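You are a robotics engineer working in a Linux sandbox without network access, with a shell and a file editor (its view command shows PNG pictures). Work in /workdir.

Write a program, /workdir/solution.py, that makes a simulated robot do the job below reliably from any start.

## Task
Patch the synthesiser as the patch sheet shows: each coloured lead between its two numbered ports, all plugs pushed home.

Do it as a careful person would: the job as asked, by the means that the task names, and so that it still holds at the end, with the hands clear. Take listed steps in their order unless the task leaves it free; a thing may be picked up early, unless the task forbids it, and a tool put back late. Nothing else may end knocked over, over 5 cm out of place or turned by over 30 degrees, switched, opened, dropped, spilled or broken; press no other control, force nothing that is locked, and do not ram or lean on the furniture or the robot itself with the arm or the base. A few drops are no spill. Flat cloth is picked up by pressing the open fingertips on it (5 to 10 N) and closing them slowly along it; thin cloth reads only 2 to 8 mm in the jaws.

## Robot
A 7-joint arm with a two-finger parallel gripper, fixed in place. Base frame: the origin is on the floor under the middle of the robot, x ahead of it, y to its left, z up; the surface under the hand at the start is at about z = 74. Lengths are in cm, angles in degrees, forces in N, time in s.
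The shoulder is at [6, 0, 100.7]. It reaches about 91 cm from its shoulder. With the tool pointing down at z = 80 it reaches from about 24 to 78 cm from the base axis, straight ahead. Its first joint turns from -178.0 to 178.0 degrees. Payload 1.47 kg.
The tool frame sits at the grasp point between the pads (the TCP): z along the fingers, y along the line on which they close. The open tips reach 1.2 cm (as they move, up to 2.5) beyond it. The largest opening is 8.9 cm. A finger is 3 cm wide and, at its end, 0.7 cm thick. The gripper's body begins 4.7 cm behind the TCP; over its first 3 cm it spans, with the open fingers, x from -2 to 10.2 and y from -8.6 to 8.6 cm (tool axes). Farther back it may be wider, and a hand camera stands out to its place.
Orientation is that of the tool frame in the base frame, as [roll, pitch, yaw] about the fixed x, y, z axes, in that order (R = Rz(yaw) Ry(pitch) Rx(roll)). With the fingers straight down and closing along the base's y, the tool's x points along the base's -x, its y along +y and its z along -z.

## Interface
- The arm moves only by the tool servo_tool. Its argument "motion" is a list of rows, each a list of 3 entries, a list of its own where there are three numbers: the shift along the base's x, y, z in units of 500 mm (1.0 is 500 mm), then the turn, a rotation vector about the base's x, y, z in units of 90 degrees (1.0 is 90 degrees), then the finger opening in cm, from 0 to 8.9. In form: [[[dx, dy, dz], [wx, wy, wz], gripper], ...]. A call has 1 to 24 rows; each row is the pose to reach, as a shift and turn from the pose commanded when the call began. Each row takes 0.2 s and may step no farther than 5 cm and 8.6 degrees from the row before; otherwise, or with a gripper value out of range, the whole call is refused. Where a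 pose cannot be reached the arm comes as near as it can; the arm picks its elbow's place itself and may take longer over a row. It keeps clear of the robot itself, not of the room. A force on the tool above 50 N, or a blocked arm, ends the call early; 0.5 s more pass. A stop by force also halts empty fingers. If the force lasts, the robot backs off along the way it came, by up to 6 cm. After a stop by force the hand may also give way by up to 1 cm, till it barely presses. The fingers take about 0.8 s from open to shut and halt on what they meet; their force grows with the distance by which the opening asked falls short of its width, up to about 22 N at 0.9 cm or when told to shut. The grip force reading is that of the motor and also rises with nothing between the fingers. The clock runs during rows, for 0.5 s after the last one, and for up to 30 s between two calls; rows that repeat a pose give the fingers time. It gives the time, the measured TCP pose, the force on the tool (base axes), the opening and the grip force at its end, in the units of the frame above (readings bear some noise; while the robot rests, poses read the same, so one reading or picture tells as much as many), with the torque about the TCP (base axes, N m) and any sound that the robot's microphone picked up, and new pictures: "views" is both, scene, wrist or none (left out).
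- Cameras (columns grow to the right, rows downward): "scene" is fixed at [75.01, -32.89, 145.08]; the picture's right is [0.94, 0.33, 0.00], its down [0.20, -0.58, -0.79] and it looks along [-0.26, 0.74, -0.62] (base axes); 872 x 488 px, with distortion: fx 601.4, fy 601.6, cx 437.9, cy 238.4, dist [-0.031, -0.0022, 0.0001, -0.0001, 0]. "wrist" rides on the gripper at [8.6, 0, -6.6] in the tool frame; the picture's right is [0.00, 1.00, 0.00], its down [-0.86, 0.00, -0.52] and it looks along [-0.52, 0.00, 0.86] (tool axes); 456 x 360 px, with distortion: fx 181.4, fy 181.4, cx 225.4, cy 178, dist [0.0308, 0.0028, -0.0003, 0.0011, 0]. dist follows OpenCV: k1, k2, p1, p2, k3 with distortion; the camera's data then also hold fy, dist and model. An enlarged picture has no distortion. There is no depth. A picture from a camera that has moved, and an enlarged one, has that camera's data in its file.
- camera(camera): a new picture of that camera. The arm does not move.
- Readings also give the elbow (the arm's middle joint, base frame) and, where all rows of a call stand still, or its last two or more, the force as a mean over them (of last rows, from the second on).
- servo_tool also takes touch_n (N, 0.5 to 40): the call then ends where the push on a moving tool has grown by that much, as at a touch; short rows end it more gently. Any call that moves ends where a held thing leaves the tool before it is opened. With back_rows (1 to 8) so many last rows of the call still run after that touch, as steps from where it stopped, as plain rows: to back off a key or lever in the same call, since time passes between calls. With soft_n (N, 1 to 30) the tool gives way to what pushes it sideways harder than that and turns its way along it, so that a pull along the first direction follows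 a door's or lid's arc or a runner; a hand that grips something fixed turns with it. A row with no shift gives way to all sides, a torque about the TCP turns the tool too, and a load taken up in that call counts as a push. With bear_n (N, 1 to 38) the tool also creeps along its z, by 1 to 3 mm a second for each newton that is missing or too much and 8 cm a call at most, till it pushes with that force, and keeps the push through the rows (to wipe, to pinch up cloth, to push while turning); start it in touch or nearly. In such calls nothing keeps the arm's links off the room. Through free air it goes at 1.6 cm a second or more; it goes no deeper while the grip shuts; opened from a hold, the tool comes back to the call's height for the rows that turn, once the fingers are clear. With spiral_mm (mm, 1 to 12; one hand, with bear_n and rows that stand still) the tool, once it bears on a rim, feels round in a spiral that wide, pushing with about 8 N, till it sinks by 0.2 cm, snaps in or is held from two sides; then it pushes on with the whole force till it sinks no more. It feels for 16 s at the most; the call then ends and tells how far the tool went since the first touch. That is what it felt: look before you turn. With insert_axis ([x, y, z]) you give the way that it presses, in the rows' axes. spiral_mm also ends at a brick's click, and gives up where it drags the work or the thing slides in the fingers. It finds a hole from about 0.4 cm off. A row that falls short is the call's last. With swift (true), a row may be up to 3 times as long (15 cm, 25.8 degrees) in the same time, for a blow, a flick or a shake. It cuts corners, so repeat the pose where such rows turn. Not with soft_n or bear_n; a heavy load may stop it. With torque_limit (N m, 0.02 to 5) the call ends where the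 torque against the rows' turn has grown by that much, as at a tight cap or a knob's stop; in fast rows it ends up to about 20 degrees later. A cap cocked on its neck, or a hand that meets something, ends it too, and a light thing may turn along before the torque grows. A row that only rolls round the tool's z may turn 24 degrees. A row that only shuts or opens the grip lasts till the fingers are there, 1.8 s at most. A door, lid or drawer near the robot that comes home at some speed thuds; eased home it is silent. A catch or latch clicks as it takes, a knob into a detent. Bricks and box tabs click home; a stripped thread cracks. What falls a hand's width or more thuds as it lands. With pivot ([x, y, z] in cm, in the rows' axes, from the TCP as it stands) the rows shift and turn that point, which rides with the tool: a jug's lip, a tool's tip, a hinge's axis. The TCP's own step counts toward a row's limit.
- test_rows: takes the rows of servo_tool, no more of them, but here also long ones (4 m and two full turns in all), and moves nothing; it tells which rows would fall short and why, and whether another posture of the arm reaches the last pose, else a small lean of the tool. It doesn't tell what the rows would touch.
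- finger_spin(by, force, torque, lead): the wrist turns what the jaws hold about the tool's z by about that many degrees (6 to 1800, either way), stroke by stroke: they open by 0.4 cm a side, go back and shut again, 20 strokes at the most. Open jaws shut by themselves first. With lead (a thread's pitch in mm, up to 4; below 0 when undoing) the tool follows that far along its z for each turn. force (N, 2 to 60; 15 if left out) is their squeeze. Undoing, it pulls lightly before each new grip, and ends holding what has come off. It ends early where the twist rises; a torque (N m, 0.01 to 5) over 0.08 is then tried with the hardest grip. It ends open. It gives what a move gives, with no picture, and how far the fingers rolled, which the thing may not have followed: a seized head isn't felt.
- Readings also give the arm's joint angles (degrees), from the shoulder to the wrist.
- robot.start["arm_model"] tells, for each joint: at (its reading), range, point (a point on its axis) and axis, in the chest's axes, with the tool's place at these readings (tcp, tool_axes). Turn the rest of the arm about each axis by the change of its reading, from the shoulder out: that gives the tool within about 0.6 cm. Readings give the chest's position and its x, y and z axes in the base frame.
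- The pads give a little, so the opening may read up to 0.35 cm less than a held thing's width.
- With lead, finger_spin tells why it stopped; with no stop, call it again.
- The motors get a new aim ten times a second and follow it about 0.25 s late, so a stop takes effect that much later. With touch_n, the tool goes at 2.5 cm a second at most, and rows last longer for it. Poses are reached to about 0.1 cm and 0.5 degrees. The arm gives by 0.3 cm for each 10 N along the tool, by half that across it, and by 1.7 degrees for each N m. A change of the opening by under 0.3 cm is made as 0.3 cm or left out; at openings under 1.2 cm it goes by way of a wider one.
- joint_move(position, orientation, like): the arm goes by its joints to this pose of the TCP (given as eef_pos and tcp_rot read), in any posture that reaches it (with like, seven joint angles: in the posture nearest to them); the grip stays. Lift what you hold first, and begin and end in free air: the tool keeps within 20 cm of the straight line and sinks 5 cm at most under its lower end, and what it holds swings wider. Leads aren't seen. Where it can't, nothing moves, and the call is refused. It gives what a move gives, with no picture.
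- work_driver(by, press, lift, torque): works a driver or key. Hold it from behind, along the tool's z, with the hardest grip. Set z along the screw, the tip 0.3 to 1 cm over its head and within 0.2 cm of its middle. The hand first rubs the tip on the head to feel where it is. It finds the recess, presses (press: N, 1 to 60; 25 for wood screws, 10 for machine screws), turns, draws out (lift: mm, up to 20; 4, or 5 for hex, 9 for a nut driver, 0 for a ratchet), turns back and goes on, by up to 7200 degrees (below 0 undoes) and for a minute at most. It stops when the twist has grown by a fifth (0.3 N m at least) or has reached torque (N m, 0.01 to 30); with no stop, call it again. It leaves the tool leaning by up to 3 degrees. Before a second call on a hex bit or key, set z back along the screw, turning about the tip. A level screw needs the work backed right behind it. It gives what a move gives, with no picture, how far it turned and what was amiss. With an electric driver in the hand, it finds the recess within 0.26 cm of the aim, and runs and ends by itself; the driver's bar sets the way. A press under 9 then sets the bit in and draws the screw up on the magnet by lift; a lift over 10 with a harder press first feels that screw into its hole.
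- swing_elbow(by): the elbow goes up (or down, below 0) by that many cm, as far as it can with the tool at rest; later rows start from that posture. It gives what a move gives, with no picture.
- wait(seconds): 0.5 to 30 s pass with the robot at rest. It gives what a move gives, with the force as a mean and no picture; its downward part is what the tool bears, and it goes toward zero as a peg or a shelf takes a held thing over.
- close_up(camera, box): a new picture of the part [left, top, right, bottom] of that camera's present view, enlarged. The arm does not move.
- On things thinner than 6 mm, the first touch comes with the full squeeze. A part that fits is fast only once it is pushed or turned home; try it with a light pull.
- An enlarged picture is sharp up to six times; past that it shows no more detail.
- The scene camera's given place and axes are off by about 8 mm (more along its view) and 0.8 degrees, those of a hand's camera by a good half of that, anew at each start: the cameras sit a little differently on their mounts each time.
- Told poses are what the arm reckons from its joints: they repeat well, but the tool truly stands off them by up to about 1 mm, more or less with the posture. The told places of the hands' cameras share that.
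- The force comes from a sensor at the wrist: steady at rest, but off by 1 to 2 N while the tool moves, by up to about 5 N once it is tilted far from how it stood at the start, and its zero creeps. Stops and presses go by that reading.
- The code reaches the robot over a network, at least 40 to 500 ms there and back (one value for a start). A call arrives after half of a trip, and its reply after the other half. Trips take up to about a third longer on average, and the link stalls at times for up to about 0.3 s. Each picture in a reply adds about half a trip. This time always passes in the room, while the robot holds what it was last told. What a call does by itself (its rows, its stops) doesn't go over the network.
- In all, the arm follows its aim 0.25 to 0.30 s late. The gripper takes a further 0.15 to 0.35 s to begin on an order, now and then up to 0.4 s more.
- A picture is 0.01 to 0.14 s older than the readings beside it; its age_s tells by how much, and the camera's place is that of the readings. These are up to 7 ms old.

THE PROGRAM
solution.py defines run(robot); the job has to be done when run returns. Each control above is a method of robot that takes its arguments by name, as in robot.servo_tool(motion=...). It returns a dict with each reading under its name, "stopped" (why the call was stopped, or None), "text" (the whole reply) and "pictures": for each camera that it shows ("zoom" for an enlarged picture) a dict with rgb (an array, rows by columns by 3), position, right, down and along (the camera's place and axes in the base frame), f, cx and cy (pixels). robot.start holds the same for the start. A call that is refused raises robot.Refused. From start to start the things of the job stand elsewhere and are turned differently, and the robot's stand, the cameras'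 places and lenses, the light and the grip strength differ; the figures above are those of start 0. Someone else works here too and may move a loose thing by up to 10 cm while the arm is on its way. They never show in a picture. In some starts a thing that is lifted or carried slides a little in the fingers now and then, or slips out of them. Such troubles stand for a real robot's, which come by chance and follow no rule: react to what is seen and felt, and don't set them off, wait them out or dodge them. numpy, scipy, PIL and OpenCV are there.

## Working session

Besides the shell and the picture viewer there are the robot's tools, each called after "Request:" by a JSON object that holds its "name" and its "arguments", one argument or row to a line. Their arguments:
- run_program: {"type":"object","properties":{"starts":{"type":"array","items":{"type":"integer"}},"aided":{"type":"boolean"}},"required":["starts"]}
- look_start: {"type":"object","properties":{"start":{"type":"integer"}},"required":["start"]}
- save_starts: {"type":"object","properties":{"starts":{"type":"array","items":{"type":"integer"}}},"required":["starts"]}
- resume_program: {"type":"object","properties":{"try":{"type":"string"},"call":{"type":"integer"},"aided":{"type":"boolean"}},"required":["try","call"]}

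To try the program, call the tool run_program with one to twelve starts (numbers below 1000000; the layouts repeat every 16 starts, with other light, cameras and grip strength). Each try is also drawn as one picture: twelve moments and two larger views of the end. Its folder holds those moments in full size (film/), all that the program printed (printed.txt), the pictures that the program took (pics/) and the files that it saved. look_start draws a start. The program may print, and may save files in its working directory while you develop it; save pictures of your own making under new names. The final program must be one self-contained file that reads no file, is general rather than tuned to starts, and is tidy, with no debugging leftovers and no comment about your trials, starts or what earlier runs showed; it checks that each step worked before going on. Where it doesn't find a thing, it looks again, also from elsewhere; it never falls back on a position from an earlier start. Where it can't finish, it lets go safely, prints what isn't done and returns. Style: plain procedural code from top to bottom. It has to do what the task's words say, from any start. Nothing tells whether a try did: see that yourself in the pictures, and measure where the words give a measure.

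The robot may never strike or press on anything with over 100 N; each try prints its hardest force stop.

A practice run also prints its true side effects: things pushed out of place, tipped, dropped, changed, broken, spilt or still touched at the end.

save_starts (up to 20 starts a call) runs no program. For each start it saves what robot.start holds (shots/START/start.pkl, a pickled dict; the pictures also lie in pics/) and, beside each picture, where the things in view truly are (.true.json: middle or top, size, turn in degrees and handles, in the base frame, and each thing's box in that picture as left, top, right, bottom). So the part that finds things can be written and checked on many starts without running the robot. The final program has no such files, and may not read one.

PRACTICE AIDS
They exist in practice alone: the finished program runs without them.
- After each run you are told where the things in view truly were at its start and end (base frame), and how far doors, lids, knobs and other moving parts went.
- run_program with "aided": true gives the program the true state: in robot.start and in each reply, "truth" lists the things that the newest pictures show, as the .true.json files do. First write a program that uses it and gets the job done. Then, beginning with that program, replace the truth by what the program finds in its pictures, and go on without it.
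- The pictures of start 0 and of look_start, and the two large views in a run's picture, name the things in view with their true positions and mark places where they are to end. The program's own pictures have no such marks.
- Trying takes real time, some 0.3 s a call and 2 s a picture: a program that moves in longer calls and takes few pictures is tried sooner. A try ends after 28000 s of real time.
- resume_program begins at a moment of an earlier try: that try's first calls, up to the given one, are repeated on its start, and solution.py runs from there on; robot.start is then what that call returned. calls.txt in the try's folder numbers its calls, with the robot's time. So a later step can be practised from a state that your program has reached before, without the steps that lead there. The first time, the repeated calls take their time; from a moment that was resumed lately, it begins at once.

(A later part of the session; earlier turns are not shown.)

```bash
cd /workdir && cat build.sh && cat src/10_base.py src/20_arm.py
```

```text
#!/bin/bash
cd /workdir
if [ "$1" = final ]; then cat src/[0-9]*.py | grep -v '#DEV$' > solution.py
else cat src/[0-9]*.py src/dev_*.py > solution.py; fi
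python3 -m py_compile solution.py
"""Patch the synthesiser as its patch sheet shows. Lengths in cm, angles in degrees, forces in N."""
from itertools import combinations, permutations
from types import SimpleNamespace

import cv2
import numpy as np
from scipy.ndimage import map_coordinates
from scipy.optimize import least_squares, minimize
from scipy.spatial.transform import Rotation

UP = np.array([0.0, 0.0, 1.0])
SHOULDER = np.array([6.0, 0.0, 100.7])
TABLE = 74.0
BOARD = TABLE + 0.4
BOARD_SIZE = (39.0, 20.5)
TAN = np.array([0.33, -0.55])
BOARD_TINTS = [[0.17, -0.27], [0.39, -0.79]]
TABLE_TINTS = [[-0.12, -0.03], [-0.05, -0.24]]
PALE_TINTS = [[-0.015, 0.035], [0.03, -0.07]]

PORTS = 12
PITCH = 3.1
PORT_HEIGHT = 3.6
DISC_RADIUS = 0.56
SYNTH_TOP = TABLE + 7.7
SYNTH_HALF_WIDTH = 21.0

PIN = 1.4
BARREL = 2.5
RELIEF = 1.1
RADIUS = 0.55
CABLE = 0.175
PLUG_PARTS = [[(0.0, RADIUS), (BARREL, RADIUS)], [(BARREL, 0.42), (BARREL + RELIEF, 0.27)],
              [(BARREL + RELIEF, CABLE), (BARREL + RELIEF + 0.8, CABLE)]]
UNSURE_PARTS = [[(-PIN, 0.2), (-0.1, 0.2)], [(BARREL + RELIEF + 0.9, 0.5), (BARREL + RELIEF + 1.6, 0.8)]]
GRASP_BEHIND = 1.9
BY_BARREL = SimpleNamespace(radius=RADIUS, least=0.97, most=1.23)
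BY_SLEEVE = SimpleNamespace(radius=0.36, least=0.2, most=1.17)
BY_CABLE = SimpleNamespace(radius=CABLE, least=0.2, most=0.55)
CHART_CELL = 0.15
LOG = []  #DEV

FINGERTIP = 2.5
FINGER_WIDTH = 3.0
FINGER_THICKNESS = 0.7
FINGER_OUTLINE = np.array([[-1.36, 4.44, -1.5], [-1.36, 4.44, 1.03], [1.51, 4.44, 1.03], [1.51, 5.14, 1.03],
                           [1.51, 5.28, -1.5]])
HAND_POINTS = np.array([[x, y, z] for xs, half, z in (((-1.5, 1.5), 1.8, 2.5), ((-1.5, 1.5), 4.5, -1.5),
                                                      ((-2.0, 4.0, 10.2), 7.0, -4.7))
                        for x in xs for y in (-half, 0.0, half)])
LEANS = (3.0, 8.0, 13.0, 18.0, 22.0)
CRUISE = TABLE + 12.5
CARRY = TABLE + PORT_HEIGHT + 2.6
STAND_OFF = 2.3
AIM_ABOVE = 0.2
SNAG = 5.0
FIRM = 18.0
ATTEMPTS = 20
OPEN = 8.9
STRADDLE = 2.1
PINCH = 1.4
SHUT = 0.0


# ---------------------------------------------------------------- geometry

def unit(vectors):
    return vectors / np.linalg.norm(vectors, axis=-1, keepdims=True)


def ahead(heading):
    return np.array([np.cos(np.radians(heading)), np.sin(np.radians(heading)), 0.0])


def rightward(heading):
    return ahead(heading - 90.0)


def bearing(vector):
    return float(np.degrees(np.arctan2(vector[1], vector[0])))


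def wrap(angle):
    return (angle + 180.0) % 360.0 - 180.0


def at_height(point, z):
    return np.array([point[0], point[1], z])


def hand(heading, lean, roll=0.0):
    """Tool orientation: fingers down, leaning towards the heading, the camera behind them."""
    down = Rotation.from_matrix(np.diag([-1.0, 1.0, -1.0]))
    return Rotation.from_euler("ZXY", [heading, roll, -lean], degrees=True) * down


def camera_axes(pic):
    return np.array([pic["right"], pic["down"], pic["along"]], float)


def project(pic, points):
    """Pixels of points given in the base frame; points behind the camera land far outside."""
    q = (np.asarray(points, float) - pic["position"]) @ camera_axes(pic).T
    depth = np.maximum(q[..., 2], 1e-3)
    x, y = np.clip(q[..., 0] / depth, -4, 4), np.clip(q[..., 1] / depth, -4, 4)
    if pic.get("dist") is not None:
        k1, k2, p1, p2, k3 = pic["dist"]
        r2 = np.minimum(x * x + y * y, 4.0)
        radial = 1 + r2 * (k1 + r2 * (k2 + r2 * k3))
        x, y = (x * radial + 2 * p1 * x * y + p2 * (r2 + 2 * x * x),
                y * radial + 2 * p2 * x * y + p1 * (r2 + 2 * y * y))
    return np.stack([pic["cx"] + pic["f"] * x, pic["cy"] + pic.get("fy", pic["f"]) * y], -1)


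def in_view(pic, points):
    uv = project(pic, points)
    rows, cols = pic["rgb"].shape[:2]
    return np.all((uv >= 0) & (uv <= [cols - 1, rows - 1]), axis=-1)


def rays(pic, pixels):
    """Directions in the base frame of these pixels."""
    lens = np.array([[pic["f"], 0, pic["cx"]], [0, pic.get("fy", pic["f"]), pic["cy"]], [0, 0, 1]], float)
    dist = np.zeros(5) if pic.get("dist") is None else np.array(pic["dist"], float)
    flat = cv2.undistortPoints(np.array(pixels, float).reshape(-1, 1, 2), lens, dist).reshape(-1, 2)
    return unit(np.c_[flat, np.ones(len(flat))] @ camera_axes(pic))


def sample(pic, image, points):
    """Values of an image taken by this camera at a two-dimensional array of points."""
    uv = project(pic, points).astype(np.float32)
    return cv2.remap(image, uv[..., 0], uv[..., 1], cv2.INTER_LINEAR)


def plane(middle, across, down, width, height, cell):
    """A grid of points on a plane, rows by columns by 3."""
    xs = (np.arange(round(width / cell) + 1) - round(width / cell) / 2) * cell
    ys = (np.arange(round(height / cell) + 1) - round(height / cell) / 2) * cell
    return middle + xs[None, :, None] * across + ys[:, None, None] * down


def remounted(pic, mount):
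    """The picture with its camera shifted and turned by the error of its mount."""
    axes = camera_axes(pic)
    right, down, along = Rotation.from_rotvec(mount[3:], degrees=True).as_matrix() @ axes
    return dict(pic, position=np.asarray(pic["position"]) + mount[:3] @ axes, right=right, down=down, along=along)


def log_grey(pic):
    return np.log(pic["rgb"].astype(np.float32).mean(2) + 8)


def tint(rgb):
    """Colour without its brightness: the logarithms of red and of blue over green."""
    logs = np.log(np.asarray(rgb, np.float32) + 4)
    return logs[..., [0, 2]] - logs[..., [1]]


# ---------------------------------------------------------------- moving and taking pictures

def tool_pose(job):
    return (np.array(job.last["eef_pos"], float),
            Rotation.from_euler("xyz", job.last["tcp_rot"], degrees=True))


def felt_force(job):
    return np.array(job.last.get("mean force", job.last["force"]), float)


def row(shift, turn, grip):
    return [[float(v) / 50 for v in shift], [float(v) / 90 for v in turn], float(grip)]


def servo(job, rows, **options):
    job.last = job.robot.servo_tool(motion=rows, **options)
    job.grip = rows[-1][2]
    trace(job)  #DEV
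    return job.last["stopped"] is None


def nudge(job, shift=(0, 0, 0), turn=(0, 0, 0), grip=None, steps=1, rest=1, **options):
    """A short move from the pose last commanded."""
    grip = job.grip if grip is None else grip
    rows = [row(np.multiply(shift, k / steps), np.multiply(turn, k / steps), grip) for k in range(1, steps + 1)]
    return servo(job, rows + rows[-1:] * rest, **options)


def raise_elbow(job):
    """Bring the elbow back up from wherever the last joint's limit has pushed it."""
    try:
        job.last = job.robot.swing_elbow(by=25.0)
    except job.robot.Refused:
        note(job, "refused elbow")  #DEV
        return
    trace(job)  #DEV


def meets_itself(job):
    return "robot's body" in (job.last["stopped"] or "")


def move(job, position, rotation, grip=None, stride=3.5, rest=1, **options):
    """A straight move through free air; tells whether the tool got there."""
    for _ in range(4):
        here, turned = tool_pose(job)
        shift, turn = position - here, (rotation * turned.inv()).as_rotvec(degrees=True)
        steps = int(max(np.linalg.norm(shift) / stride, np.linalg.norm(turn) / 7.0)) + 1
        part = min(1.0, 20 / steps)
        if nudge(job, shift * part, turn * part, grip, min(steps, 20), rest, **options):
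            if part == 1.0:
                break
        elif meets_itself(job):
            raise_elbow(job)
        else:
            return False
    here, turned = tool_pose(job)
    return np.linalg.norm(here - position) < 0.5 and (rotation * turned.inv()).magnitude() < np.radians(3)


def within_reach(job, poses):
    """Whether the arm, in its present posture, can pass through these poses."""
    here, turned = tool_pose(job)
    rows = [row(p - here, (r * turned.inv()).as_rotvec(degrees=True), job.grip) for p, r in poses]
    text = job.robot.test_rows(motion=rows)["text"]
    if "every row is in reach" not in text: note(job, "reach", text)  #DEV
    return "every row is in reach" in text


def change_posture(job, position, rotation, side):
    """Go by the joints to a pose in free air, with the last joint wound to the given side."""
    last_joint = 180.0 * side - off_radial(position, bearing(rotation.apply([-1.0, 0.0, 0.0])))
    like = [bearing(position - SHOULDER), 15.0, 0.0, 105.0, 0.0, 70.0, last_joint]
    try:
        job.last = job.robot.joint_move(position=position.tolist(), like=like,
                                        orientation=rotation.as_euler("xyz", degrees=True).tolist())
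    except job.robot.Refused:
        note(job, "refused posture")  #DEV
        return False
    trace(job)  #DEV
    job.side = side
    return job.last["stopped"] is None


def off_radial(position, heading):
    """How far a heading is from straight away from the shoulder, where the last joint is at its limit."""
    return wrap(heading - bearing(position - SHOULDER))


def easy_heading(job, position, heading, margin):
    """The heading nearest to a wanted one that the last joint allows at this place."""
    return bearing(position - SHOULDER) + job.side * max(job.side * off_radial(position, heading), margin)


def rise(job, height=CRUISE):
    here, turned = tool_pose(job)
    return here[2] > height - 0.5 or move(job, at_height(here, height), turned, rest=0)


def take_view_from(job, position, rotation):
    """Bring the open hand to a pose above the work and let it settle."""
    return rise(job) and within_reach(job, [(position, rotation)]) and move(job, position, rotation, OPEN, rest=2)


def take_view_with_eye(job, eye, rotation):
    """Likewise, at cruising height, with the camera over a given spot."""
    return take_view_from(job, at_height(eye - rotation.apply(job.lens["position"]), CRUISE), rotation)


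def at_tool(job, pic):
    """A picture of the hand camera, with its place reckoned from the tool's last reading."""
    here, turned = tool_pose(job)
    axes = {axis: turned.apply(job.lens[axis]) for axis in ("right", "down", "along")}
    return remounted(dict(pic, position=here + turned.apply(job.lens["position"]), **axes), job.mount)


def from_hand(job, pic):
    """A picture of the hand camera with what is known about its mount."""
    keep(job, pic)  #DEV
    return remounted(pic, job.mount)


def wrist_picture(job):
    return from_hand(job, job.robot.camera(camera="wrist")["pictures"]["wrist"])


def wrist_close_up(job, point, times):
    """An enlarged picture of the hand camera round a point in the base frame."""
    pic = at_tool(job, job.lens)
    size = np.array(pic["rgb"].shape[1::-1], float)
    corner = np.clip(project(pic, point) - size / times / 2, 0, size - size / times)
    box = [int(round(v)) for v in (*corner, *(corner + size / times))]
    return from_hand(job, job.robot.close_up(camera="wrist", box=box)["pictures"]["zoom"])


def lens_on_tool(job, pic):
    """A picture just taken by the hand camera, with the camera's data in the tool frame."""
    here, turned = tool_pose(job)
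    return dict(pic, position=turned.inv().apply(pic["position"] - here),
                **{axis: turned.inv().apply(pic[axis]) for axis in ("right", "down", "along")})


def outside_fingers(pics):
    """How many pixels each spot, four to a pixel, lies outside the fingers, which are dark in all these pictures."""
    light = cv2.resize(np.max([log_grey(pic) for pic in pics], axis=0), None, fx=4, fy=4, interpolation=cv2.INTER_CUBIC)
    dark = cv2.threshold(np.uint8(40 * light), 0, 1, cv2.THRESH_BINARY_INV | cv2.THRESH_OTSU)[1]
    return (cv2.distanceTransform(1 - dark, cv2.DIST_L2, 5) - cv2.distanceTransform(dark, cv2.DIST_L2, 5)) / 4


def finger_misfit(lens, outside):
    """How many pixels the edges of the open fingers, as this camera should see them, lie off their outline."""
    edge = np.linspace(FINGER_OUTLINE[:-1], FINGER_OUTLINE[1:], 8)[1:-1].reshape(-1, 3)
    pixels = project(lens, np.r_[edge, edge * [1, -1, 1]])
    return map_coordinates(outside, (4 * pixels + 1.5).T[::-1], order=1, mode="nearest")


def rough_mount(lens, outside):
    """The shift of the hand camera, to within a few millimetres, that brings the fingers on to their outline."""
    shifts = np.mgrid[-1.4:1.5:0.2, -1.4:1.5:0.2, -1.2:1.3:0.6].reshape(3, -1).T
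    return min(np.c_[shifts, np.zeros_like(shifts)],
               key=lambda mount: np.abs(finger_misfit(remounted(lens, mount), outside)).clip(0, 4).sum())
```

```bash
cd /workdir && cat src/25_board.py src/30_sheet.py src/40_synth.py
```

```text
# ---------------------------------------------------------------- the board with the leads

def search_board(pic):
    """The middle and heading of a tan oblong streaked with thin leads, or None."""
    grid = plane(at_height(SHOULDER, BOARD), rightward(90.0), -ahead(90.0), 180.0, 180.0, 0.25)
    rgb = sample(pic, pic["rgb"], grid)
    shade, lit = tint(rgb), rgb.max(2) > 0.35 * np.percentile(pic["rgb"].max(2), 90)
    tan = lit & (np.abs(shade - TAN) < [0.15, 0.23]).all(2)
    streaks = lit & (cv2.morphologyEx(shade[..., 1], cv2.MORPH_TOPHAT, np.ones((7, 7), np.uint8)) > 0.3)
    tan, streaks, grid = (cv2.resize(np.float32(m), None, fx=0.25, fy=0.25, interpolation=cv2.INTER_AREA)
                          for m in (tan, streaks, grid))
    offsets = plane(np.zeros(3), rightward(90.0), -ahead(90.0), 52.0, 52.0, 1.0)
    best = (0.33, None)
    for heading in np.arange(0.0, 180.0, 3.0):
        beyond = np.maximum(np.abs(offsets @ rightward(heading)) - BOARD_SIZE[0] / 2,
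                            np.abs(offsets @ ahead(heading)) - BOARD_SIZE[1] / 2)
        inside, border = (np.float32(m / m.sum()) for m in (beyond < 0, (beyond > 0.3) & (beyond < 2.3)))
        score = cv2.filter2D(tan, -1, inside - border) * np.minimum(45 * cv2.filter2D(streaks * tan, -1, inside), 1)
        j, i = np.unravel_index(score.argmax(), score.shape)
        if score[j, i] > best[0]:
            away = (grid[j, i] - SHOULDER) @ ahead(heading) > 0
            best = (score[j, i], (grid[j, i].astype(float), heading if away else heading - 180.0))
    return best[1]


# ---------------------------------------------------------------- the patch sheet

def dark_strips(pic):
    """Corners of the long dark four-sided patches on a light ground: top left first, then clockwise."""
    grey = cv2.GaussianBlur(log_grey(pic), (0, 0), 0.6)
    for level in np.arange(np.percentile(grey, 99) - 0.2, np.percentile(grey, 10), -0.12):
        contours, tree = cv2.findContours((grey > level).astype(np.uint8), cv2.RETR_CCOMP, cv2.CHAIN_APPROX_SIMPLE)
        for k, contour in enumerate(contours):
            if tree[0, k, 3] < 0 or cv2.contourArea(contour) < 400:
                continue
            mask = cv2.drawContours(np.zeros(grey.shape, np.uint8), [contour], 0, 1, -1) & (grey <= level)
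            length = max(cv2.minAreaRect(contour)[1])
            mask = cv2.morphologyEx(mask, cv2.MORPH_CLOSE, np.ones((1, int(length / 30) * 2 + 1), np.uint8))
            mask = cv2.morphologyEx(mask, cv2.MORPH_OPEN, np.ones((3, int(length / 16) * 2 + 1), np.uint8))
            count, labels, stats, _ = cv2.connectedComponentsWithStats(mask)
            if count < 2:
                continue
            spots = np.argwhere(labels == 1 + stats[1:, 4].argmax())[:, ::-1].astype(float)
            middle = spots.mean(0)
            axes = np.linalg.svd(spots - middle, full_matrices=False)[2]
            centre, along, across = rays(pic, [middle, middle + axes[0], middle + axes[1]])
            axes = axes * np.sign([[np.cross(centre, UP) @ (along - centre)], [centre[2] - across[2]]])
            local = (spots - middle) @ axes.T
            corners = spots[[np.argmax(local @ way) for way in ((-1, -1), (1, -1), (1, 1), (-1, 1))]]
            area = cv2.contourArea(corners.astype(np.float32))
            if 5 < np.ptp(local[:, 0]) ** 2 / max(area, 1) < 12 and 0.7 < len(spots) / area < 1.25:
                yield corners


def read_strip(pic, corners):
    """The leads as the dots under the port numbers show them, or None if they don't pair up."""
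    flat = np.float32([[0, 0], [500, 0], [500, 60], [0, 60]]) + np.float32([0, 10])
    warp = cv2.getPerspectiveTransform(corners.astype(np.float32), flat)
    strip = cv2.warpPerspective(pic["rgb"], warp, (500, 70)).astype(np.float32)
    columns = np.round(250 + (np.arange(PORTS) - (PORTS - 1) / 2) * 40.3).astype(int)
    dots = np.array([strip[52:58, x - 3:x + 4].mean((0, 1)) for x in columns])
    ground = np.median([strip[52:58, x + 18:x + 23].mean((0, 1)) for x in columns[:-1]], axis=0)
    paper = np.median(strip[2:5, 20:-20].reshape(-1, 3), axis=0)
    shades = (dots - ground) / np.maximum(paper - ground, 1)
    used = np.flatnonzero(np.abs(shades).max(1) > 0.25)
    if len(used) < 4 or len(used) % 2 or paper.mean() < 1.8 * ground.mean():
        return None
    apart = np.linalg.norm(shades[used, None] - shades[None, used], axis=2) + 9 * np.eye(len(used))
    partner, nearest = apart.argmin(1), np.sort(apart, axis=1)
    if np.any(partner[partner] != np.arange(len(used))) or np.any(nearest[:, 0] > 0.6 * nearest[:, 1]):
        return None
    return [SimpleNamespace(ports=(int(used[i]), int(used[j])), tint=tint(dots[used[[i, j]]].mean(0)) - tint(paper),
                            paper=tint(paper)) for i, j in enumerate(partner) if i < j]


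def read_sheet(job):
    """Read the leads and their ports off the sheet behind the synthesiser; several readings have to agree."""
    synth, votes = job.synth, {}
    for back, aside, height, lean in ((13, 0, 21, 55), (15, -9, 24, 52), (15, 9, 24, 52), (22, 0, 26, 45)):
        position = synth[:3] - back * ahead(synth[3]) + aside * rightward(synth[3]) + height * UP
        if not take_view_from(job, position, hand(easy_heading(job, position, synth[3], 5.0), lean)):
            continue
        pic = wrist_picture(job)
        strips = sorted(dark_strips(pic), key=lambda c: (read_strip(pic, c) is None, -np.ptp(c[:, 0])))
        if not strips:
            continue
        times = np.clip(0.7 * pic["rgb"].shape[1] / np.ptp(strips[0][:, 0]), 1.2, 3.0)
        zoom = wrist_close_up(job, pic["position"] + 40 * rays(pic, strips[0].mean(0))[0], times)
        for leads in filter(None, (read_strip(zoom, corners) for corners in dark_strips(zoom))):
            votes.setdefault(tuple(lead.ports for lead in leads), []).append(leads)
        readings = max(votes.values(), key=len, default=[])
        note(job, "sheet", {k: len(v) for k, v in votes.items()})  #DEV
        if len(readings) >= max(3, 0.7 * sum(map(len, votes.values()))):
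            job.leads = readings[len(readings) // 2]
            return True
    return False


# ---------------------------------------------------------------- the synthesiser's row of ports

def port_places(synth):
    """synth is (x, y, z, heading): the middle of the row and the way into the ports. Port 1 comes first."""
    return synth[:3] + ((np.arange(PORTS) - (PORTS - 1) / 2) * PITCH)[:, None] * rightward(synth[3])


def disc_score(face, cell):
    """How much darker each spot of a flattened panel is than its surround on every side."""
    k = int(1.0 / cell)
    y, x = np.mgrid[-k:k + 1, -k:k + 1] * cell
    r, angle = np.hypot(x, y), np.arctan2(y, x)
    masks = [r < 0.45] + [(r > 0.68) & (r < 0.95) & (np.cos(angle - q * np.pi / 4) > 0.9) for q in range(8)]
    means = [cv2.filter2D(face, -1, m.astype(np.float32) / np.float32(m.sum())) for m in masks]
    return np.min(means[1:], axis=0) - means[0]


def search_ports(pic, near, heading):
    """The best row of twelve dark discs round a guessed place, and how many of them show."""
    grey, cell = log_grey(pic), PITCH / 16
    span = 16 * (PORTS - 1)
    best = (-np.inf, None, 0)
    for h in heading + np.arange(-36.0, 37.0, 2.0):
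        for d in np.arange(-16.0, 16.1, 0.5):
            grid = plane(at_height(near, TABLE + PORT_HEIGHT) + d * ahead(h), rightward(h), -UP,
                         span * cell + 36.0, 3.6, cell)
            score = np.clip(disc_score(sample(pic, grey, grid), cell), -0.1, 0.5)
            width = score.shape[1] - span
            each = np.array([score[5:-5, 16 * k:16 * k + width] for k in range(PORTS)])
            total = each.sum(0)
            j, i = np.unravel_index(total.argmax(), total.shape)
            if total[j, i] > best[0]:
                best = (total[j, i], np.r_[grid[j + 5, i + span // 2], h], int((each[:, j, i] > 0.15).sum()))
    return best[1], best[2]


def sight_port(pic, grey, place, heading, reach):
    """The pixel at the middle of the port's dark disc near a place, or None if it doesn't show."""
    right = rightward(heading)
    if not in_view(pic, place + 0.95 * np.array([right, -right, UP, -UP])).all():
        return None
    grid = plane(place, right, -UP, 2 + 2 * reach, 2 + 2 * reach, 0.05)
    score = disc_score(sample(pic, grey, grid), 0.05)[20:-20, 20:-20]
    j, i = np.unravel_index(score.argmax(), score.shape)
    if score[j, i] < 0.2 or min(i, j) == 0 or max(i, j) == len(score) - 1:
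        return None
    middle = grid[j + 20, i + 20]
    y, x = np.mgrid[-38:39, -38:39] * 0.025
    r = np.hypot(x, y)
    rim = (r > 0.72) & (r < 0.95)
    for _ in range(3):
        face = sample(pic, grey, plane(middle, right, -UP, 1.9, 1.9, 0.025))
        a, b, c = np.linalg.lstsq(np.c_[np.ones(rim.sum()), x[rim], y[rim]], face[rim], rcond=None)[0]
        dark = a + b * x + c * y - face
        weight = np.clip(1.6 * dark / max(np.median(dark[(r > 0.3) & (r < 0.42)]), 0.05) - 0.3, 0, 1)
        weight = np.where(r < 0.35, 1.0, weight) * (r < 0.75)
        middle = middle + (right * (weight * x).sum() - UP * (weight * y).sum()) / weight.sum()
    if abs(np.sqrt(weight.sum() / np.pi) * 0.025 - DISC_RADIUS) > 0.07:
        return None
    return project(pic, middle)


def sight_ports(pic, synth, reach):
    """Indices and pixels of the free ports that show near where they are expected."""
    grey = log_grey(pic)
    seen = [(k, sight_port(pic, grey, place, synth[3], reach)) for k, place in enumerate(port_places(synth))]
    seen = [(k, uv) for k, uv in seen if uv is not None]
    return np.array([k for k, _ in seen], int), np.array([uv for _, uv in seen]).reshape(-1, 2)


def number_ports(pics, synth):
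    """The row shifted by whole ports to where the most of them show; None if another shift does as well."""
    shifted = [synth + np.r_[k * PITCH * rightward(synth[3]), 0.0] for k in range(-2, 3)]
    counts = [sum(len(sight_ports(pic, place, 0.4)[0]) for pic in pics) for place in shifted]
    return shifted[np.argmax(counts)] if counts.count(max(counts)) == 1 else None


def port_misfit(pic, synth, seen):
    """Distances between sighted and expected ports, as angles of view in milliradians."""
    return ((project(pic, port_places(synth)[seen[0]]) - seen[1]) * 1000 / pic["f"]).ravel()


def fit_synth_and_mount(pics, lens, outside, synth, mount):
    """The synthesiser's place and the error of the camera's mount that fit the ports and the fingers best."""
    x = np.r_[synth, mount]
    for reach in (1.0, 0.6, 0.4):
        seen = [sight_ports(remounted(pic, x[4:]), x[:4], reach) for pic in pics]

        def misfit(v):
            return np.concatenate([port_misfit(remounted(pic, v[4:]), v[:4], s) for pic, s in zip(pics, seen)]
                                  + [10 * finger_misfit(remounted(lens, v[4:]), outside),
                                     3 * v[4:7], 8 * v[7:], 2 * (v[2:3] - TABLE - PORT_HEIGHT)])

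        x = least_squares(misfit, x, loss="soft_l1", f_scale=1.5).x
    return x[:4], x[4:]


def refit_synth(pic, synth):
    """The synthesiser's place on the table from the ports in one more view, and how many of them fit."""
    place = synth
    for reach in (0.9, 0.4):
        seen = sight_ports(pic, place, reach)
        place = least_squares(lambda v: np.r_[port_misfit(pic, v, seen), (v - synth) * [1.0, 1.0, 50.0, 0.5]],
                              place, loss="soft_l1", f_scale=1.5).x
    return place, np.sum(np.abs(port_misfit(pic, place, seen)).reshape(-1, 2).max(1) < 8)


def sight_ring(pic, place, heading):
    """The middle of the bright ring round a port's hole near that place, by its upper part; None if it doesn't show."""
    r = np.hypot(*np.mgrid[-20:8, -20:21]) * 0.025
    bright, dark = (r > 0.23) & (r < 0.31), (r < 0.19) | ((r > 0.35) & (r < 0.5))
    grid = plane(place, rightward(heading), -UP, 1.8, 1.8, 0.025)[:-13]
    score = cv2.matchTemplate(sample(pic, log_grey(pic), grid), np.float32(bright / bright.sum() - dark / dark.sum()),
                              cv2.TM_CCOEFF_NORMED)
    j, i = np.unravel_index(score.argmax(), score.shape)
    return grid[j + 20, i + 20] if score[j, i] > 0.35 else None


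def lettering(pic, grey, synth, spare=0.0):
    """The band of print above the ports, which no plug hides, as it shows if the synthesiser stands there."""
    band = sample(pic, grey, plane(synth[:3] + 1.75 * UP, rightward(synth[3]), -UP, 36.0 + 2 * spare, 2.0, 0.125))
    return cv2.GaussianBlur(band, (0, 0), 0.8) - cv2.blur(band, (17, 5))


def track_synth(job, pic):
    """The synthesiser's place by its lettering, searched for widely if it has been moved; None if not found."""
    grey = log_grey(pic)

    def misfit(v):
        band = lettering(pic, grey, np.r_[v[:2], job.synth[2], v[2]])
        return (band / np.linalg.norm(band) - job.lettering / np.linalg.norm(job.lettering)).ravel()

    for turn, reach, enough in ((3.0, 1.5, 0.82), (24.0, 12.0, 0.6)):
        best = (-np.inf, None)
        for heading in job.synth[3] + np.arange(-turn, turn + 0.1, 1.0):
            for depth in np.arange(-reach, reach + 0.1, 0.3):
                middle = job.synth[:3] + depth * ahead(heading)
                scores = cv2.matchTemplate(lettering(pic, grey, np.r_[middle, heading], reach), job.lettering,
                                           cv2.TM_CCOEFF_NORMED)[0]
                if scores.max() > best[0]:
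                    aside = scores.argmax() * 0.125 - reach
                    best = (scores.max(), np.r_[(middle + aside * rightward(heading))[:2], heading])
        fit = minimize(lambda v: misfit(v) @ misfit(v), best[1], method="Nelder-Mead",
                       options=dict(initial_simplex=best[1] + np.vstack([np.zeros(3), np.diag([0.1, 0.1, 0.4])]),
                                    xatol=0.005, fatol=1e-4))
        note(job, "track", fit.x - job.synth[[0, 1, 3]], 1 - fit.fun / 2)  #DEV
        if 1 - fit.fun / 2 > enough:
            return np.r_[fit.x[:2], job.synth[2], fit.x[2]]
    return None


def survey_synth(job, near, heading):
    """Find the ports, and learn from them and from the fingers how the camera sits on the hand.

    Ports seen with the shoulder much twisted are left out, as the told pose errs differently there."""
    job.mount = np.zeros(6)
    views = [wrist_picture(job)]
    pics, job.lens = views[:], lens_on_tool(job, views[0])
    synth, count = search_ports(views[0], near, heading)
    if count < PORTS - 4:
        return False
    for back, aside, height, turn, lean, roll in ((11, 0, 14, 0, 48, 0), (7, -5, 8, 0, 20, -12),
                                                  (7, 7, 8, 22, 20, 10), (10, 0, 7, 0, 0, 0)):
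        position = synth[:3] - back * ahead(synth[3]) + job.side * aside * rightward(synth[3]) + height * UP
        rotation = hand(easy_heading(job, position, synth[3] + job.side * turn, 0.0), lean, job.side * roll)
        if within_reach(job, [(position, rotation)]) and move(job, position, rotation, rest=3):
            views.append(wrist_picture(job))
            if abs(job.last["joint angles"][2]) < 80.0:
                pics += [views[-1], wrist_close_up(job, synth[:3], 2.0)]
    outside = outside_fingers(views)
    mount = rough_mount(job.lens, outside)
    synth = search_ports(remounted(views[0], mount), synth[:3], synth[3])[0]
    synth, mount = fit_synth_and_mount(pics, job.lens, outside, synth, mount)
    note(job, "survey0", synth, mount)  #DEV
    synth = number_ports([remounted(pic, mount) for pic in pics], synth)
    if synth is None:
        return False
    synth, mount = fit_synth_and_mount(pics, job.lens, outside, synth, mount)
    pics = [remounted(pic, mount) for pic in pics]
    ports = np.abs(np.concatenate([port_misfit(pic, synth, sight_ports(pic, synth, 0.4)) for pic in pics]))
    fingers = np.abs(finger_misfit(remounted(job.lens, mount), outside))
    note(job, "survey", synth, mount, len(ports) // 2, np.median(ports), np.median(fingers))  #DEV
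    if len(ports) < 5 * PORTS or np.median(ports) > 4.0 or np.median(fingers) > 1.0:
        return False
    job.synth, job.mount, job.lettering = synth, mount, None
    return True
```

```bash
cd /workdir && cat src/50_leads.py src/60_look.py
```

```text
# ---------------------------------------------------------------- seeing leads and plugs

def chroma(tints):
    """How the shares of red, green and blue in a tint differ from grey."""
    rgb = np.insert(np.exp(np.float32(tints)), 1, 1.0, axis=-1)
    return rgb / rgb.sum(-1, keepdims=True) - 1 / 3


def likeness(colours, first, last):
    """Grows steeply as colours near the range from one colour to another."""
    along = np.clip((colours - first) @ (last - first) / ((last - first) @ (last - first)), 0, 1)
    return (((colours - first - along[..., None] * (last - first)) ** 2).sum(-1) + 1e-4) ** -2.0


def is_pale(lead):
    return np.linalg.norm(lead.tint) < 0.2


def with_shares(job, pic, distance):
    """The picture, with how much each pixel looks like each lead and where the board is, about that far away."""
    rgb = cv2.GaussianBlur(pic["rgb"].astype(np.float32), (0, 0), 0.7)
    colours = chroma(tint(rgb) - job.leads[0].paper)
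    ranges = [chroma(PALE_TINTS) if is_pale(lead) else chroma(lead.tint) * [[0.7], [1.5]] for lead in job.leads]
    ranges += [chroma(BOARD_TINTS), chroma(TABLE_TINTS)]
    shares = np.stack([likeness(colours, *ends) for ends in ranges], -1)
    shares /= shares.sum(2, keepdims=True)
    size = min(int(1.6 * pic["f"] / distance), 100) * 2 + 1
    grey = np.log(rgb.mean(2) + 4)
    ground = cv2.medianBlur(np.uint8(grey * 40), size)
    on_board = cv2.medianBlur(np.uint8(shares[..., -2] > 0.5), size) > 0
    level = np.where(on_board, ground / 40 - 0.1, cv2.dilate(ground, np.ones((size, size), np.uint8)) / 40 + 0.15)
    for k in np.flatnonzero([is_pale(lead) for lead in job.leads]):
        shares[..., k] *= np.clip(0.5 + (grey - level) / 0.15, 0, 1)
    thin = max(int(0.19 * pic["f"] / distance), 1) // 2 * 2 + 1
    shares = cv2.morphologyEx(np.float32(shares[..., :-2]), cv2.MORPH_OPEN,
                              cv2.getStructuringElement(cv2.MORPH_ELLIPSE, (thin, thin)))
    v, u = np.indices(grey.shape)
    sight = rays(pic, np.stack([u, v], -1)).reshape(*grey.shape, 3) @ camera_axes(pic).T
    x, y = sight[..., 0] / sight[..., 2], sight[..., 1] / sight[..., 2]
    shares[(y > 0.7) | ((y > 0.14) & (np.abs(x) > 0.29))] = np.nan
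    return dict(pic, shares=shares, board=np.float32(on_board))


def shares_at(views, points):
    """Each view's shares at a two-dimensional array of points; NaN where the view doesn't show one."""
    found = np.array([np.stack([sample(view, view["shares"][..., k], points)
                                for k in range(view["shares"].shape[2])], -1) for view in views])
    found[~np.array([in_view(view, points) for view in views])] = np.nan
    return found


def plug_axis(plug):
    """plug is (x, y, z, heading, pitch): the middle of the barrel's front end and the way it points."""
    return np.cos(np.radians(plug[4])) * ahead(plug[3]) + np.sin(np.radians(plug[4])) * UP


def outside_plug(pic, pixels, plug, parts):
    """How many pixels these lie outside the outline of cones along the plug: (behind, radius) at either end."""
    axis, right = plug_axis(plug), rightward(plug[3])
    angle = np.arange(16)[:, None] * np.pi / 8
    ring = np.cos(angle) * right + np.sin(angle) * np.cross(right, axis)
    distances = []
    for part in parts:
        rims = project(pic, np.concatenate([plug[:3] - behind * axis + radius * ring for behind, radius in part]))
        hull = rims[cv2.convexHull(np.float32(rims), returnPoints=False)[:, 0]]
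        normals = unit((np.roll(hull, -1, 0) - hull) @ [[0, -1], [1, 0]] + 1e-9)
        distances.append((pixels @ normals.T - (hull * normals).sum(1)).max(1))
    return np.min(distances, axis=0)


def fit_plug(views, k, plug):
    """The pose whose outline fits lead k's colour in all views, and how well it fits (0 to 1)."""
    trust = 3.0 if len(views) == 1 else 0.2
    for blur in (0.2, 0.06):
        samples = []
        for view in views:
            scale = view["f"] / ((plug[:3] - view["position"]) @ view["along"])
            step = max(int(scale * 0.07), 1)
            pixels = np.stack(np.indices(view["shares"].shape[:2])[::-1, ::step, ::step], -1).reshape(-1, 2)
            pixels = pixels[np.abs(pixels - project(view, plug[:3])).max(1) < 6 * scale]
            pixels = pixels[outside_plug(view, pixels, plug, PLUG_PARTS) < (0.3 + 2 * blur) * scale]
            pixels = pixels[outside_plug(view, pixels, plug, UNSURE_PARTS) > 0]
            shares = view["shares"][pixels[:, 1], pixels[:, 0]]
            weight = np.nan_to_num(1 - shares.sum(1) + shares[:, k]).clip(0, 1)
            if weight.sum() * (step / scale) ** 2 > 3.0:
                samples.append((view, scale, pixels, np.nan_to_num(shares[:, k]), weight * step / scale))
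        if not samples:
            return plug, 0.0

        def misfit(pose):
            parts = [weight * (np.clip(0.5 - outside_plug(view, pixels, pose, PLUG_PARTS)
                                       / max(3 * blur * scale, 2.0), 0, 1) - own)
                     for view, scale, pixels, own, weight in samples]
            return np.concatenate(parts + [[(pose[2] - BOARD - RADIUS) * trust, pose[4] * trust / 30]])

        plug = least_squares(misfit, plug, x_scale=[1, 1, 1, 20, 20], max_nfev=25).x
    quality = []
    for view, scale, pixels, own, weight in samples:
        outside = outside_plug(view, pixels, plug, PLUG_PARTS) / scale
        inner, outer = weight * (outside < -0.08), weight * (outside > 0.1)
        quality.append(own @ inner / (inner.sum() + 1e-6) - own @ outer / (outer.sum() + 1e-6))
    return plug, float(np.mean(quality))


def is_loose(job, views, plug):
    """Whether what was sighted lies before the panel and is not one of the plugs already in it."""
    middle = plug[:3] - BARREL / 2 * plug_axis(plug)
    sights = unit(middle - np.array([view["position"] for view in views]))
    for seated in port_places(job.synth)[list(job.seated)] - BARREL / 2 * ahead(job.synth[3]):
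        if np.linalg.norm(np.cross(sights, seated - middle), axis=1).max() < 1.2:
            return False
    return (job.synth[:3] - middle) @ ahead(job.synth[3]) > 0.3


def find_plugs(job, views, k, middle, width, depth):
    """The loose plugs of lead k in an oblong patch of the table, the clearest first."""
    heading = job.synth[3]
    offsets = plane(np.zeros(3), rightward(heading), -ahead(heading), 7.2, 7.2, 0.2)
    headings = heading + np.arange(0.0, 360.0, 12.0)
    templates = []
    for h in headings:
        behind, aside = 1.25 - offsets @ ahead(h), np.abs(offsets @ rightward(h))
        zones = [(1.0, 0.2, 2.3, 0.0, 0.42), (0.3, 2.7, 4.6, 0.0, 0.18), (-0.4, 0.0, 3.0, 1.0, 1.5),
                 (-0.4, -2.0, -1.0, 0.0, 0.6), (-0.3, 3.4, 4.6, 0.55, 1.0)]
        masks = [(behind >= a) & (behind <= b) & (aside >= c) & (aside <= d) for _, a, b, c, d in zones]
        templates.append(np.float32(sum(zone[0] * mask / mask.sum() for zone, mask in zip(zones, masks))))
    grid = plane(at_height(middle, BOARD + RADIUS), rightward(heading), -ahead(heading), width, depth, 0.2)
    heights = [0.0] if len(views) == 1 else [-0.4, 0.0, 0.6, 1.3, 2.0, 2.7]
    scores = []
    for height in heights:
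        shares = shares_at(views, grid + height * UP)
        own = np.nansum(0.7 * shares[..., k] + 0.3 * shares.sum(3), 0) / np.isfinite(shares[..., k]).sum(0).clip(1)
        scores.append([cv2.filter2D(np.float32(own), -1, template) - 0.03 * abs(height) for template in templates])
    scores, plugs = np.array(scores), []
    for _ in range(6):
        r, h, j, i = np.unravel_index(scores.argmax(), scores.shape)
        if scores[r, h, j, i] < 0.6:
            break
        guess = np.r_[grid[j, i] + heights[r] * UP + 1.25 * ahead(headings[h]), headings[h], 0.0]
        LOG.append([scores[r, h, j, i], 0])  #DEV
        scores[:, :, np.linalg.norm(grid - grid[j, i], axis=2) < 1.8] = 0
        if not is_loose(job, views, guess):
            continue
        plug, quality = fit_plug(views, k, guess)
        if quality > 0.4:
            reverse = np.r_[plug[:3] - BARREL * plug_axis(plug), plug[3] + 180.0, -plug[4]]
            plug, quality = max((plug, quality), fit_plug(views, k, reverse), key=lambda fit: fit[1])
        LOG[-1][1] = quality  #DEV
        if (quality > 0.65 and is_loose(job, views, plug)
                and all(np.linalg.norm(grasp_point(plug) - grasp_point(other)) > 1.0 for other in plugs)):
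            plugs.append(plug)
    return plugs


def grasp_point(plug):
    return plug[:3] - GRASP_BEHIND * plug_axis(plug)


def chart_leads(views, middle, size):
    """Points (x, y, z, lead) of the leads that all views show over a square of the table, one for each spot."""
    grid = plane(at_height(middle, 0.0), rightward(90.0), -ahead(90.0), size, size, CHART_CELL)
    heights = np.arange(BOARD + CABLE, BOARD + 5.3, 0.2)
    filled = np.array([shares_at(views, grid + z * UP).min(0) > 0.4 for z in heights])
    j, i, k = np.nonzero(filled.any(0))
    return np.c_[grid[j, i, :2], heights @ filled[:, j, i, k] / filled[:, j, i, k].sum(0), k]


def round_about(chart, k, point, heading):
    """The charted points ahead of, right of and above a point on lead k, leaving out the lead there."""
    local = (chart[:, :3] - point) @ np.transpose([ahead(heading), rightward(heading), UP])
    return local[(chart[:, 3] != k) | (np.abs(local[:, 1]) > 0.85) | (np.abs(local[:, 0]) > 2.6)]


def under_fingers(points, opening):
    """The area of these points that lies in the room of the fingers and between them."""
    room = np.array([FINGER_WIDTH / 2 + 0.25, opening / 2 + FINGER_THICKNESS + 0.2])
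    return np.all(np.abs(points[..., :2]) < room, axis=-1).sum(-1) * CHART_CELL ** 2


def way_in(hanging, heading):
    """The shift from a grasp to the nearest place where the shut fingers come down beside what hangs over it."""
    shifts = plane(-0.75 * ahead(0.0), ahead(0.0), ahead(90.0), 6.5, 6.0, 0.25).reshape(-1, 3)
    costs = 6 * under_fingers(hanging - shifts[:, None], SHUT) + np.linalg.norm(shifts, axis=1)
    along, aside, _ = shifts[np.argmin(costs + shifts[:, 0].clip(0))]
    return along * ahead(heading) + aside * rightward(heading)


def way_aside(job, views, chart, k, point, heading):
    """The shift from a point on lead k to a near place in easy reach with bare board under the open fingers."""
    frame = np.array([ahead(heading), rightward(heading), UP])
    shifts = plane(np.zeros(3), ahead(0.0), ahead(90.0), 10.0, 10.0, 0.5).reshape(-1, 1, 3)
    local = (chart[:, :3] - point) @ frame.T
    others = local[(chart[:, 3] != k) | (np.abs(local[:, 1]) > 0.85)] - shifts
    crowd = under_fingers(others, STRADDLE + 0.8) + under_fingers(others - [2.0, 0.0, 0.0], SHUT)
    spots = at_height(point, BOARD) + shifts[:, 0] @ frame
    corners = spots[:, None] + plane(np.zeros(3), *frame[:2], 4.4, 4.4, 4.4).reshape(-1, 3)
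    board = np.max([sample(view, view["board"], corners) for view in views], axis=0).mean(1)
    too_far = np.linalg.norm((spots - SHOULDER)[:, :2], axis=1) - 66.0
    too_near = 6.0 - (job.synth[:3] - spots) @ ahead(job.synth[3])
    costs = 4 * crowd - 10 * board + 0.5 * too_far.clip(0) + too_near.clip(0)
    return shifts[np.argmin(costs + 0.6 * np.linalg.norm(shifts[:, 0], axis=1)), 0] @ frame


def trace_cable(views, k, plug):
    """Points half a centimetre apart along the cable behind a plug, as far as it can be followed."""
    paths = (plug[:3] - (BARREL + RELIEF) * plug_axis(plug))[None, None]
    angles, evidence = np.array([[plug[3] + 180.0, -plug[4]]]), np.ones((1, 1))
    costs = np.zeros(1)
    bends = np.array([[turn, dip] for turn in (-24, -12, -5, 0, 5, 12, 24) for dip in (-10, 0, 10)], float)
    probes = 0.12 * np.vstack([np.zeros(3), np.eye(3), -np.eye(3)])
    for _ in range(32):
        parent = np.repeat(np.arange(len(paths)), len(bends))
        bend = np.tile(bends, (len(paths), 1))
        angles = (angles[parent] + bend) * [1.0, 0.85]
        yaw, pitch = np.radians(angles.T)
        tips = paths[parent, -1] + 0.5 * np.c_[np.cos(yaw) * np.cos(pitch), np.sin(yaw) * np.cos(pitch), np.sin(pitch)]
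        tips[:, 2] = np.maximum(tips[:, 2], TABLE + CABLE)
        shares = shares_at(views, tips[:, None] + probes)
        seen = np.nan_to_num(0.6 * shares[..., k] + 0.4 * shares.sum(3), nan=0.4).mean((0, 2))
        costs = costs[parent] - seen + (bend ** 2).sum(1) / 4000
        order = np.argsort(costs)
        best = order[np.sort(np.unique(np.round(tips[order] / 0.12), axis=0, return_index=True)[1])[:60]]
        paths = np.concatenate([paths[parent[best]], tips[best, None]], axis=1)
        evidence = np.c_[evidence[parent[best]], seen[best]]
        angles, costs = angles[best], costs[best]
    lost = np.flatnonzero(np.convolve(evidence[0], np.ones(5) / 5, "valid") < 0.35)
    return paths[0, :lost[0]] if len(lost) else paths[0]


def rim_contrast(pic, lead, middles, axis, right):
    """For each of these places, how clearly the lead's colour ends there in a rim, on both sides of the pin."""
    angle = np.radians(np.r_[-55:-22:4, 23:56:4])[:, None]
    rims = middles[:, None] + (RADIUS - 0.02) * (np.sin(angle) * right + np.cos(angle) * np.cross(right, axis))
    logs = np.log(cv2.GaussianBlur(pic["rgb"].astype(np.float32), (0, 0), 0.8) + 8)
    steps = sample(pic, logs, rims - 0.06 * axis) - sample(pic, logs, rims + 0.06 * axis)
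    colour = np.ones(3) if is_pale(lead) else np.insert(lead.tint, 1, 0.0) - lead.tint.sum() / 3
    return (steps @ unit(colour)).reshape(len(middles), 2, -1).mean(2).min(1)


# ---------------------------------------------------------------- looking round

def find_work(job):
    """Find the board from the scene camera or else with the hand's, then the ports and the sheet."""
    height = max(tool_pose(job)[0][2], TABLE + 30)
    board = search_board(job.robot.start["pictures"]["scene"])
    for azimuth in (None, 30.0, -10.0, 70.0, -50.0):
        if azimuth is not None:
            position = at_height(SHOULDER + 42 * ahead(azimuth), height)
            if not (rise(job, TABLE + 20) and change_posture(job, position, hand(azimuth + 15, 0.0), 1)):
                continue
            nudge(job)
            board = search_board(wrist_picture(job))
        if board is None:
            continue
        middle, heading = board
        note(job, "board", middle, heading)  #DEV
        front = middle + 4 * ahead(heading)
        side = 1 if off_radial(front, heading) > 0 else -1
        if (change_posture(job, front + 22 * UP, hand(heading, 25.0), side)
                and move(job, front + 16.5 * UP, hand(heading, 25.0), OPEN, rest=3)
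                and survey_synth(job, middle + 19 * ahead(heading), heading) and read_sheet(job)):
            return True
    return False


def overview_pose(job, back=14.0, aside=0.0):
    synth = job.synth
    position = synth[:3] - back * ahead(synth[3]) + aside * rightward(synth[3]) + 20 * UP
    return position, hand(easy_heading(job, position, synth[3], 5.0), 10.0)


def wind_arm(job, side):
    """High over the work, wind the last joint to a side and undo any twist that the shoulder has gathered."""
    if side != job.side or abs(job.last["joint angles"][2]) > 30.0:
        rise(job, TABLE + 20)
        take_view_from(job, *overview_pose(job))
        job.side = side
        if not change_posture(job, *overview_pose(job), side):
            job.side = 1 if job.last["joint angles"][6] > 0 else -1


def overview(job):
    """A view of all leads and ports, in which the synthesiser's place is brought up to date; None if it is gone."""
    for back in (14.0, 14.0, 19.0, 14.0):
        offset = off_radial(overview_pose(job)[0], job.synth[3])
        wind_arm(job, job.side if job.side * offset > -10.0 else -job.side)
        position, rotation = overview_pose(job, back)
        if not take_view_from(job, position, rotation):
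            if not (rise(job, TABLE + 20) and change_posture(job, position, rotation, job.side) and nudge(job)):
                continue
        pic = wrist_picture(job)
        if job.lettering is None:
            synth, count = refit_synth(pic, job.synth)
            if count < PORTS - 2:
                synth, count = search_ports(pic, job.synth[:3], job.synth[3])
                job.synth = synth if count >= PORTS - 2 else job.synth
                continue
            synth = number_ports([pic], synth)
            if synth is None:
                continue
            job.lettering = lettering(pic, log_grey(pic), synth)
        synth = track_synth(job, pic)
        if synth is None:
            continue
        moved = np.abs(port_places(synth) - port_places(job.synth)).max()
        job.synth = synth
        if moved < 2.0:
            return with_shares(job, pic, 29.0)
    return None


def loose_plugs(job, view, k):
    """The loose plugs of lead k that an overview shows, from left to right."""
    plugs = find_plugs(job, [view], k, job.synth[:3] - 15 * ahead(job.synth[3]), 68.0, 34.0)
    return sorted(plugs[:len(free_ports(job, k))], key=lambda plug: plug[:3] @ rightward(job.synth[3]))


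def search_lead(job, k, attempt):
    """The loose plugs of lead k as they show from other places than that of the overview."""
    for back, aside in np.roll([(12.0, -14.0), (24.0, 0.0), (12.0, 14.0)], attempt, axis=0):
        if take_view_from(job, *overview_pose(job, back, aside)):
            plugs = loose_plugs(job, with_shares(job, wrist_picture(job), 29.0), k)
            if plugs:
                return plugs
    return []


def close_looks(job, point, times, turn=20.0):
    """Three enlarged views down on a point, far enough apart to tell heights."""
    views, heading = [], bearing(point - SHOULDER) + turn * job.side
    for back, aside in ((7.0, -7.0), (14.0, 0.5), (6.0, 7.0)):
        for farther, lean in ((0.0, 4.0), (1.5, 12.0), (3.0, 18.0), (6.0, 24.0)):
            eye = point - (back + farther) * ahead(heading) + aside * rightward(heading)
            if take_view_with_eye(job, eye, hand(heading, lean)):
                pic = wrist_close_up(job, point, times)
                views.append(with_shares(job, pic, np.linalg.norm(point - pic["position"])))
                break
    return views


def held_view(job, nose):
    here, turned = tool_pose(job)
    return at_tool(job, wrist_close_up(job, here + turned.apply(nose) + 0.5 * UP, 6.0))


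def sight_nose(job, pic, k, nose, axis):
    """Where the held plug's front end shows near where it should be, in the tool frame; None if it doesn't.

    One view can't tell higher from farther ahead, so only a little of a shift is put down to height."""
    here, turned = tool_pose(job)
    right = np.array([0.0, -1.0, 0.0])
    shifts, asides = np.mgrid[-0.6:1.31:0.02, -0.24:0.25:0.03].reshape(2, -1, 1)
    contrast = rim_contrast(pic, job.leads[k], here + turned.apply(nose + shifts * axis + asides * right),
                            turned.apply(axis), turned.apply(right))
    best = np.argmax(contrast / (1 + (shifts[:, 0] / 0.7) ** 2))
    shift = shifts[best, 0]
    note(job, "nose", nose, shift, contrast[best], asides[best, 0])  #DEV
    if contrast[best] < 0.12 or not -0.45 < shift < 1.15:
        return None
    higher = np.clip(0.3 * shift, -0.07, 0.07)
    return nose + asides[best] * right + (shift - 1.2 * higher) * axis + higher * np.cross(right, axis)


def crescent(pic, place, heading):
    """How far a plug stands out of its port, by how much of the port's dark disc shows above its barrel."""
    rgb = cv2.GaussianBlur(pic["rgb"].astype(np.float32), (0, 0), 0.7)
    top, right = place + RADIUS * UP, rightward(heading)
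    strip = sample(pic, rgb, plane(top - 0.35 * ahead(heading), right, -ahead(heading), 0.4, 1.1, 0.02)).mean(1)
    panel = sample(pic, rgb, plane(top, right, -UP, 1.5, 0.3, 0.05))[:, np.r_[:5, -5:0]]
    light = (strip / (np.median(panel, axis=(0, 1)) + 1)).max(1)
    return 0.02 * float(np.clip((0.5 - light) / 0.2, 0, 1).sum())


def inspect_port(job, port):
    """How far the plug in a port stands out: infinitely far if the port is empty, None if neither shows."""
    place, heading = port_places(job.synth)[port], job.synth[3]
    for back, lean in ((13.0, 13.0), (16.0, 22.0), (19.0, 28.0)):
        eye = place - back * ahead(heading)
        if not take_view_with_eye(job, eye, hand(easy_heading(job, place, heading, 8.0), lean)):
            continue
        pic = wrist_close_up(job, place - ahead(heading), 5.0)
        barrel = plane(place - 1.8 * ahead(heading) + RADIUS * UP, rightward(heading), ahead(heading), 0.6, 1.2, 0.1)
        colour = np.nan_to_num(shares_at([with_shares(job, pic, back + 5.0)], barrel)[..., job.seated[port]]).mean()
        note(job, "seat", port + 1, colour, crescent(pic, place, heading))  #DEV
        if colour > 0.3:
            return crescent(pic, place, heading)
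        if sight_port(pic, log_grey(pic), place, heading, 0.4) is not None:
            return np.inf
    return None
```

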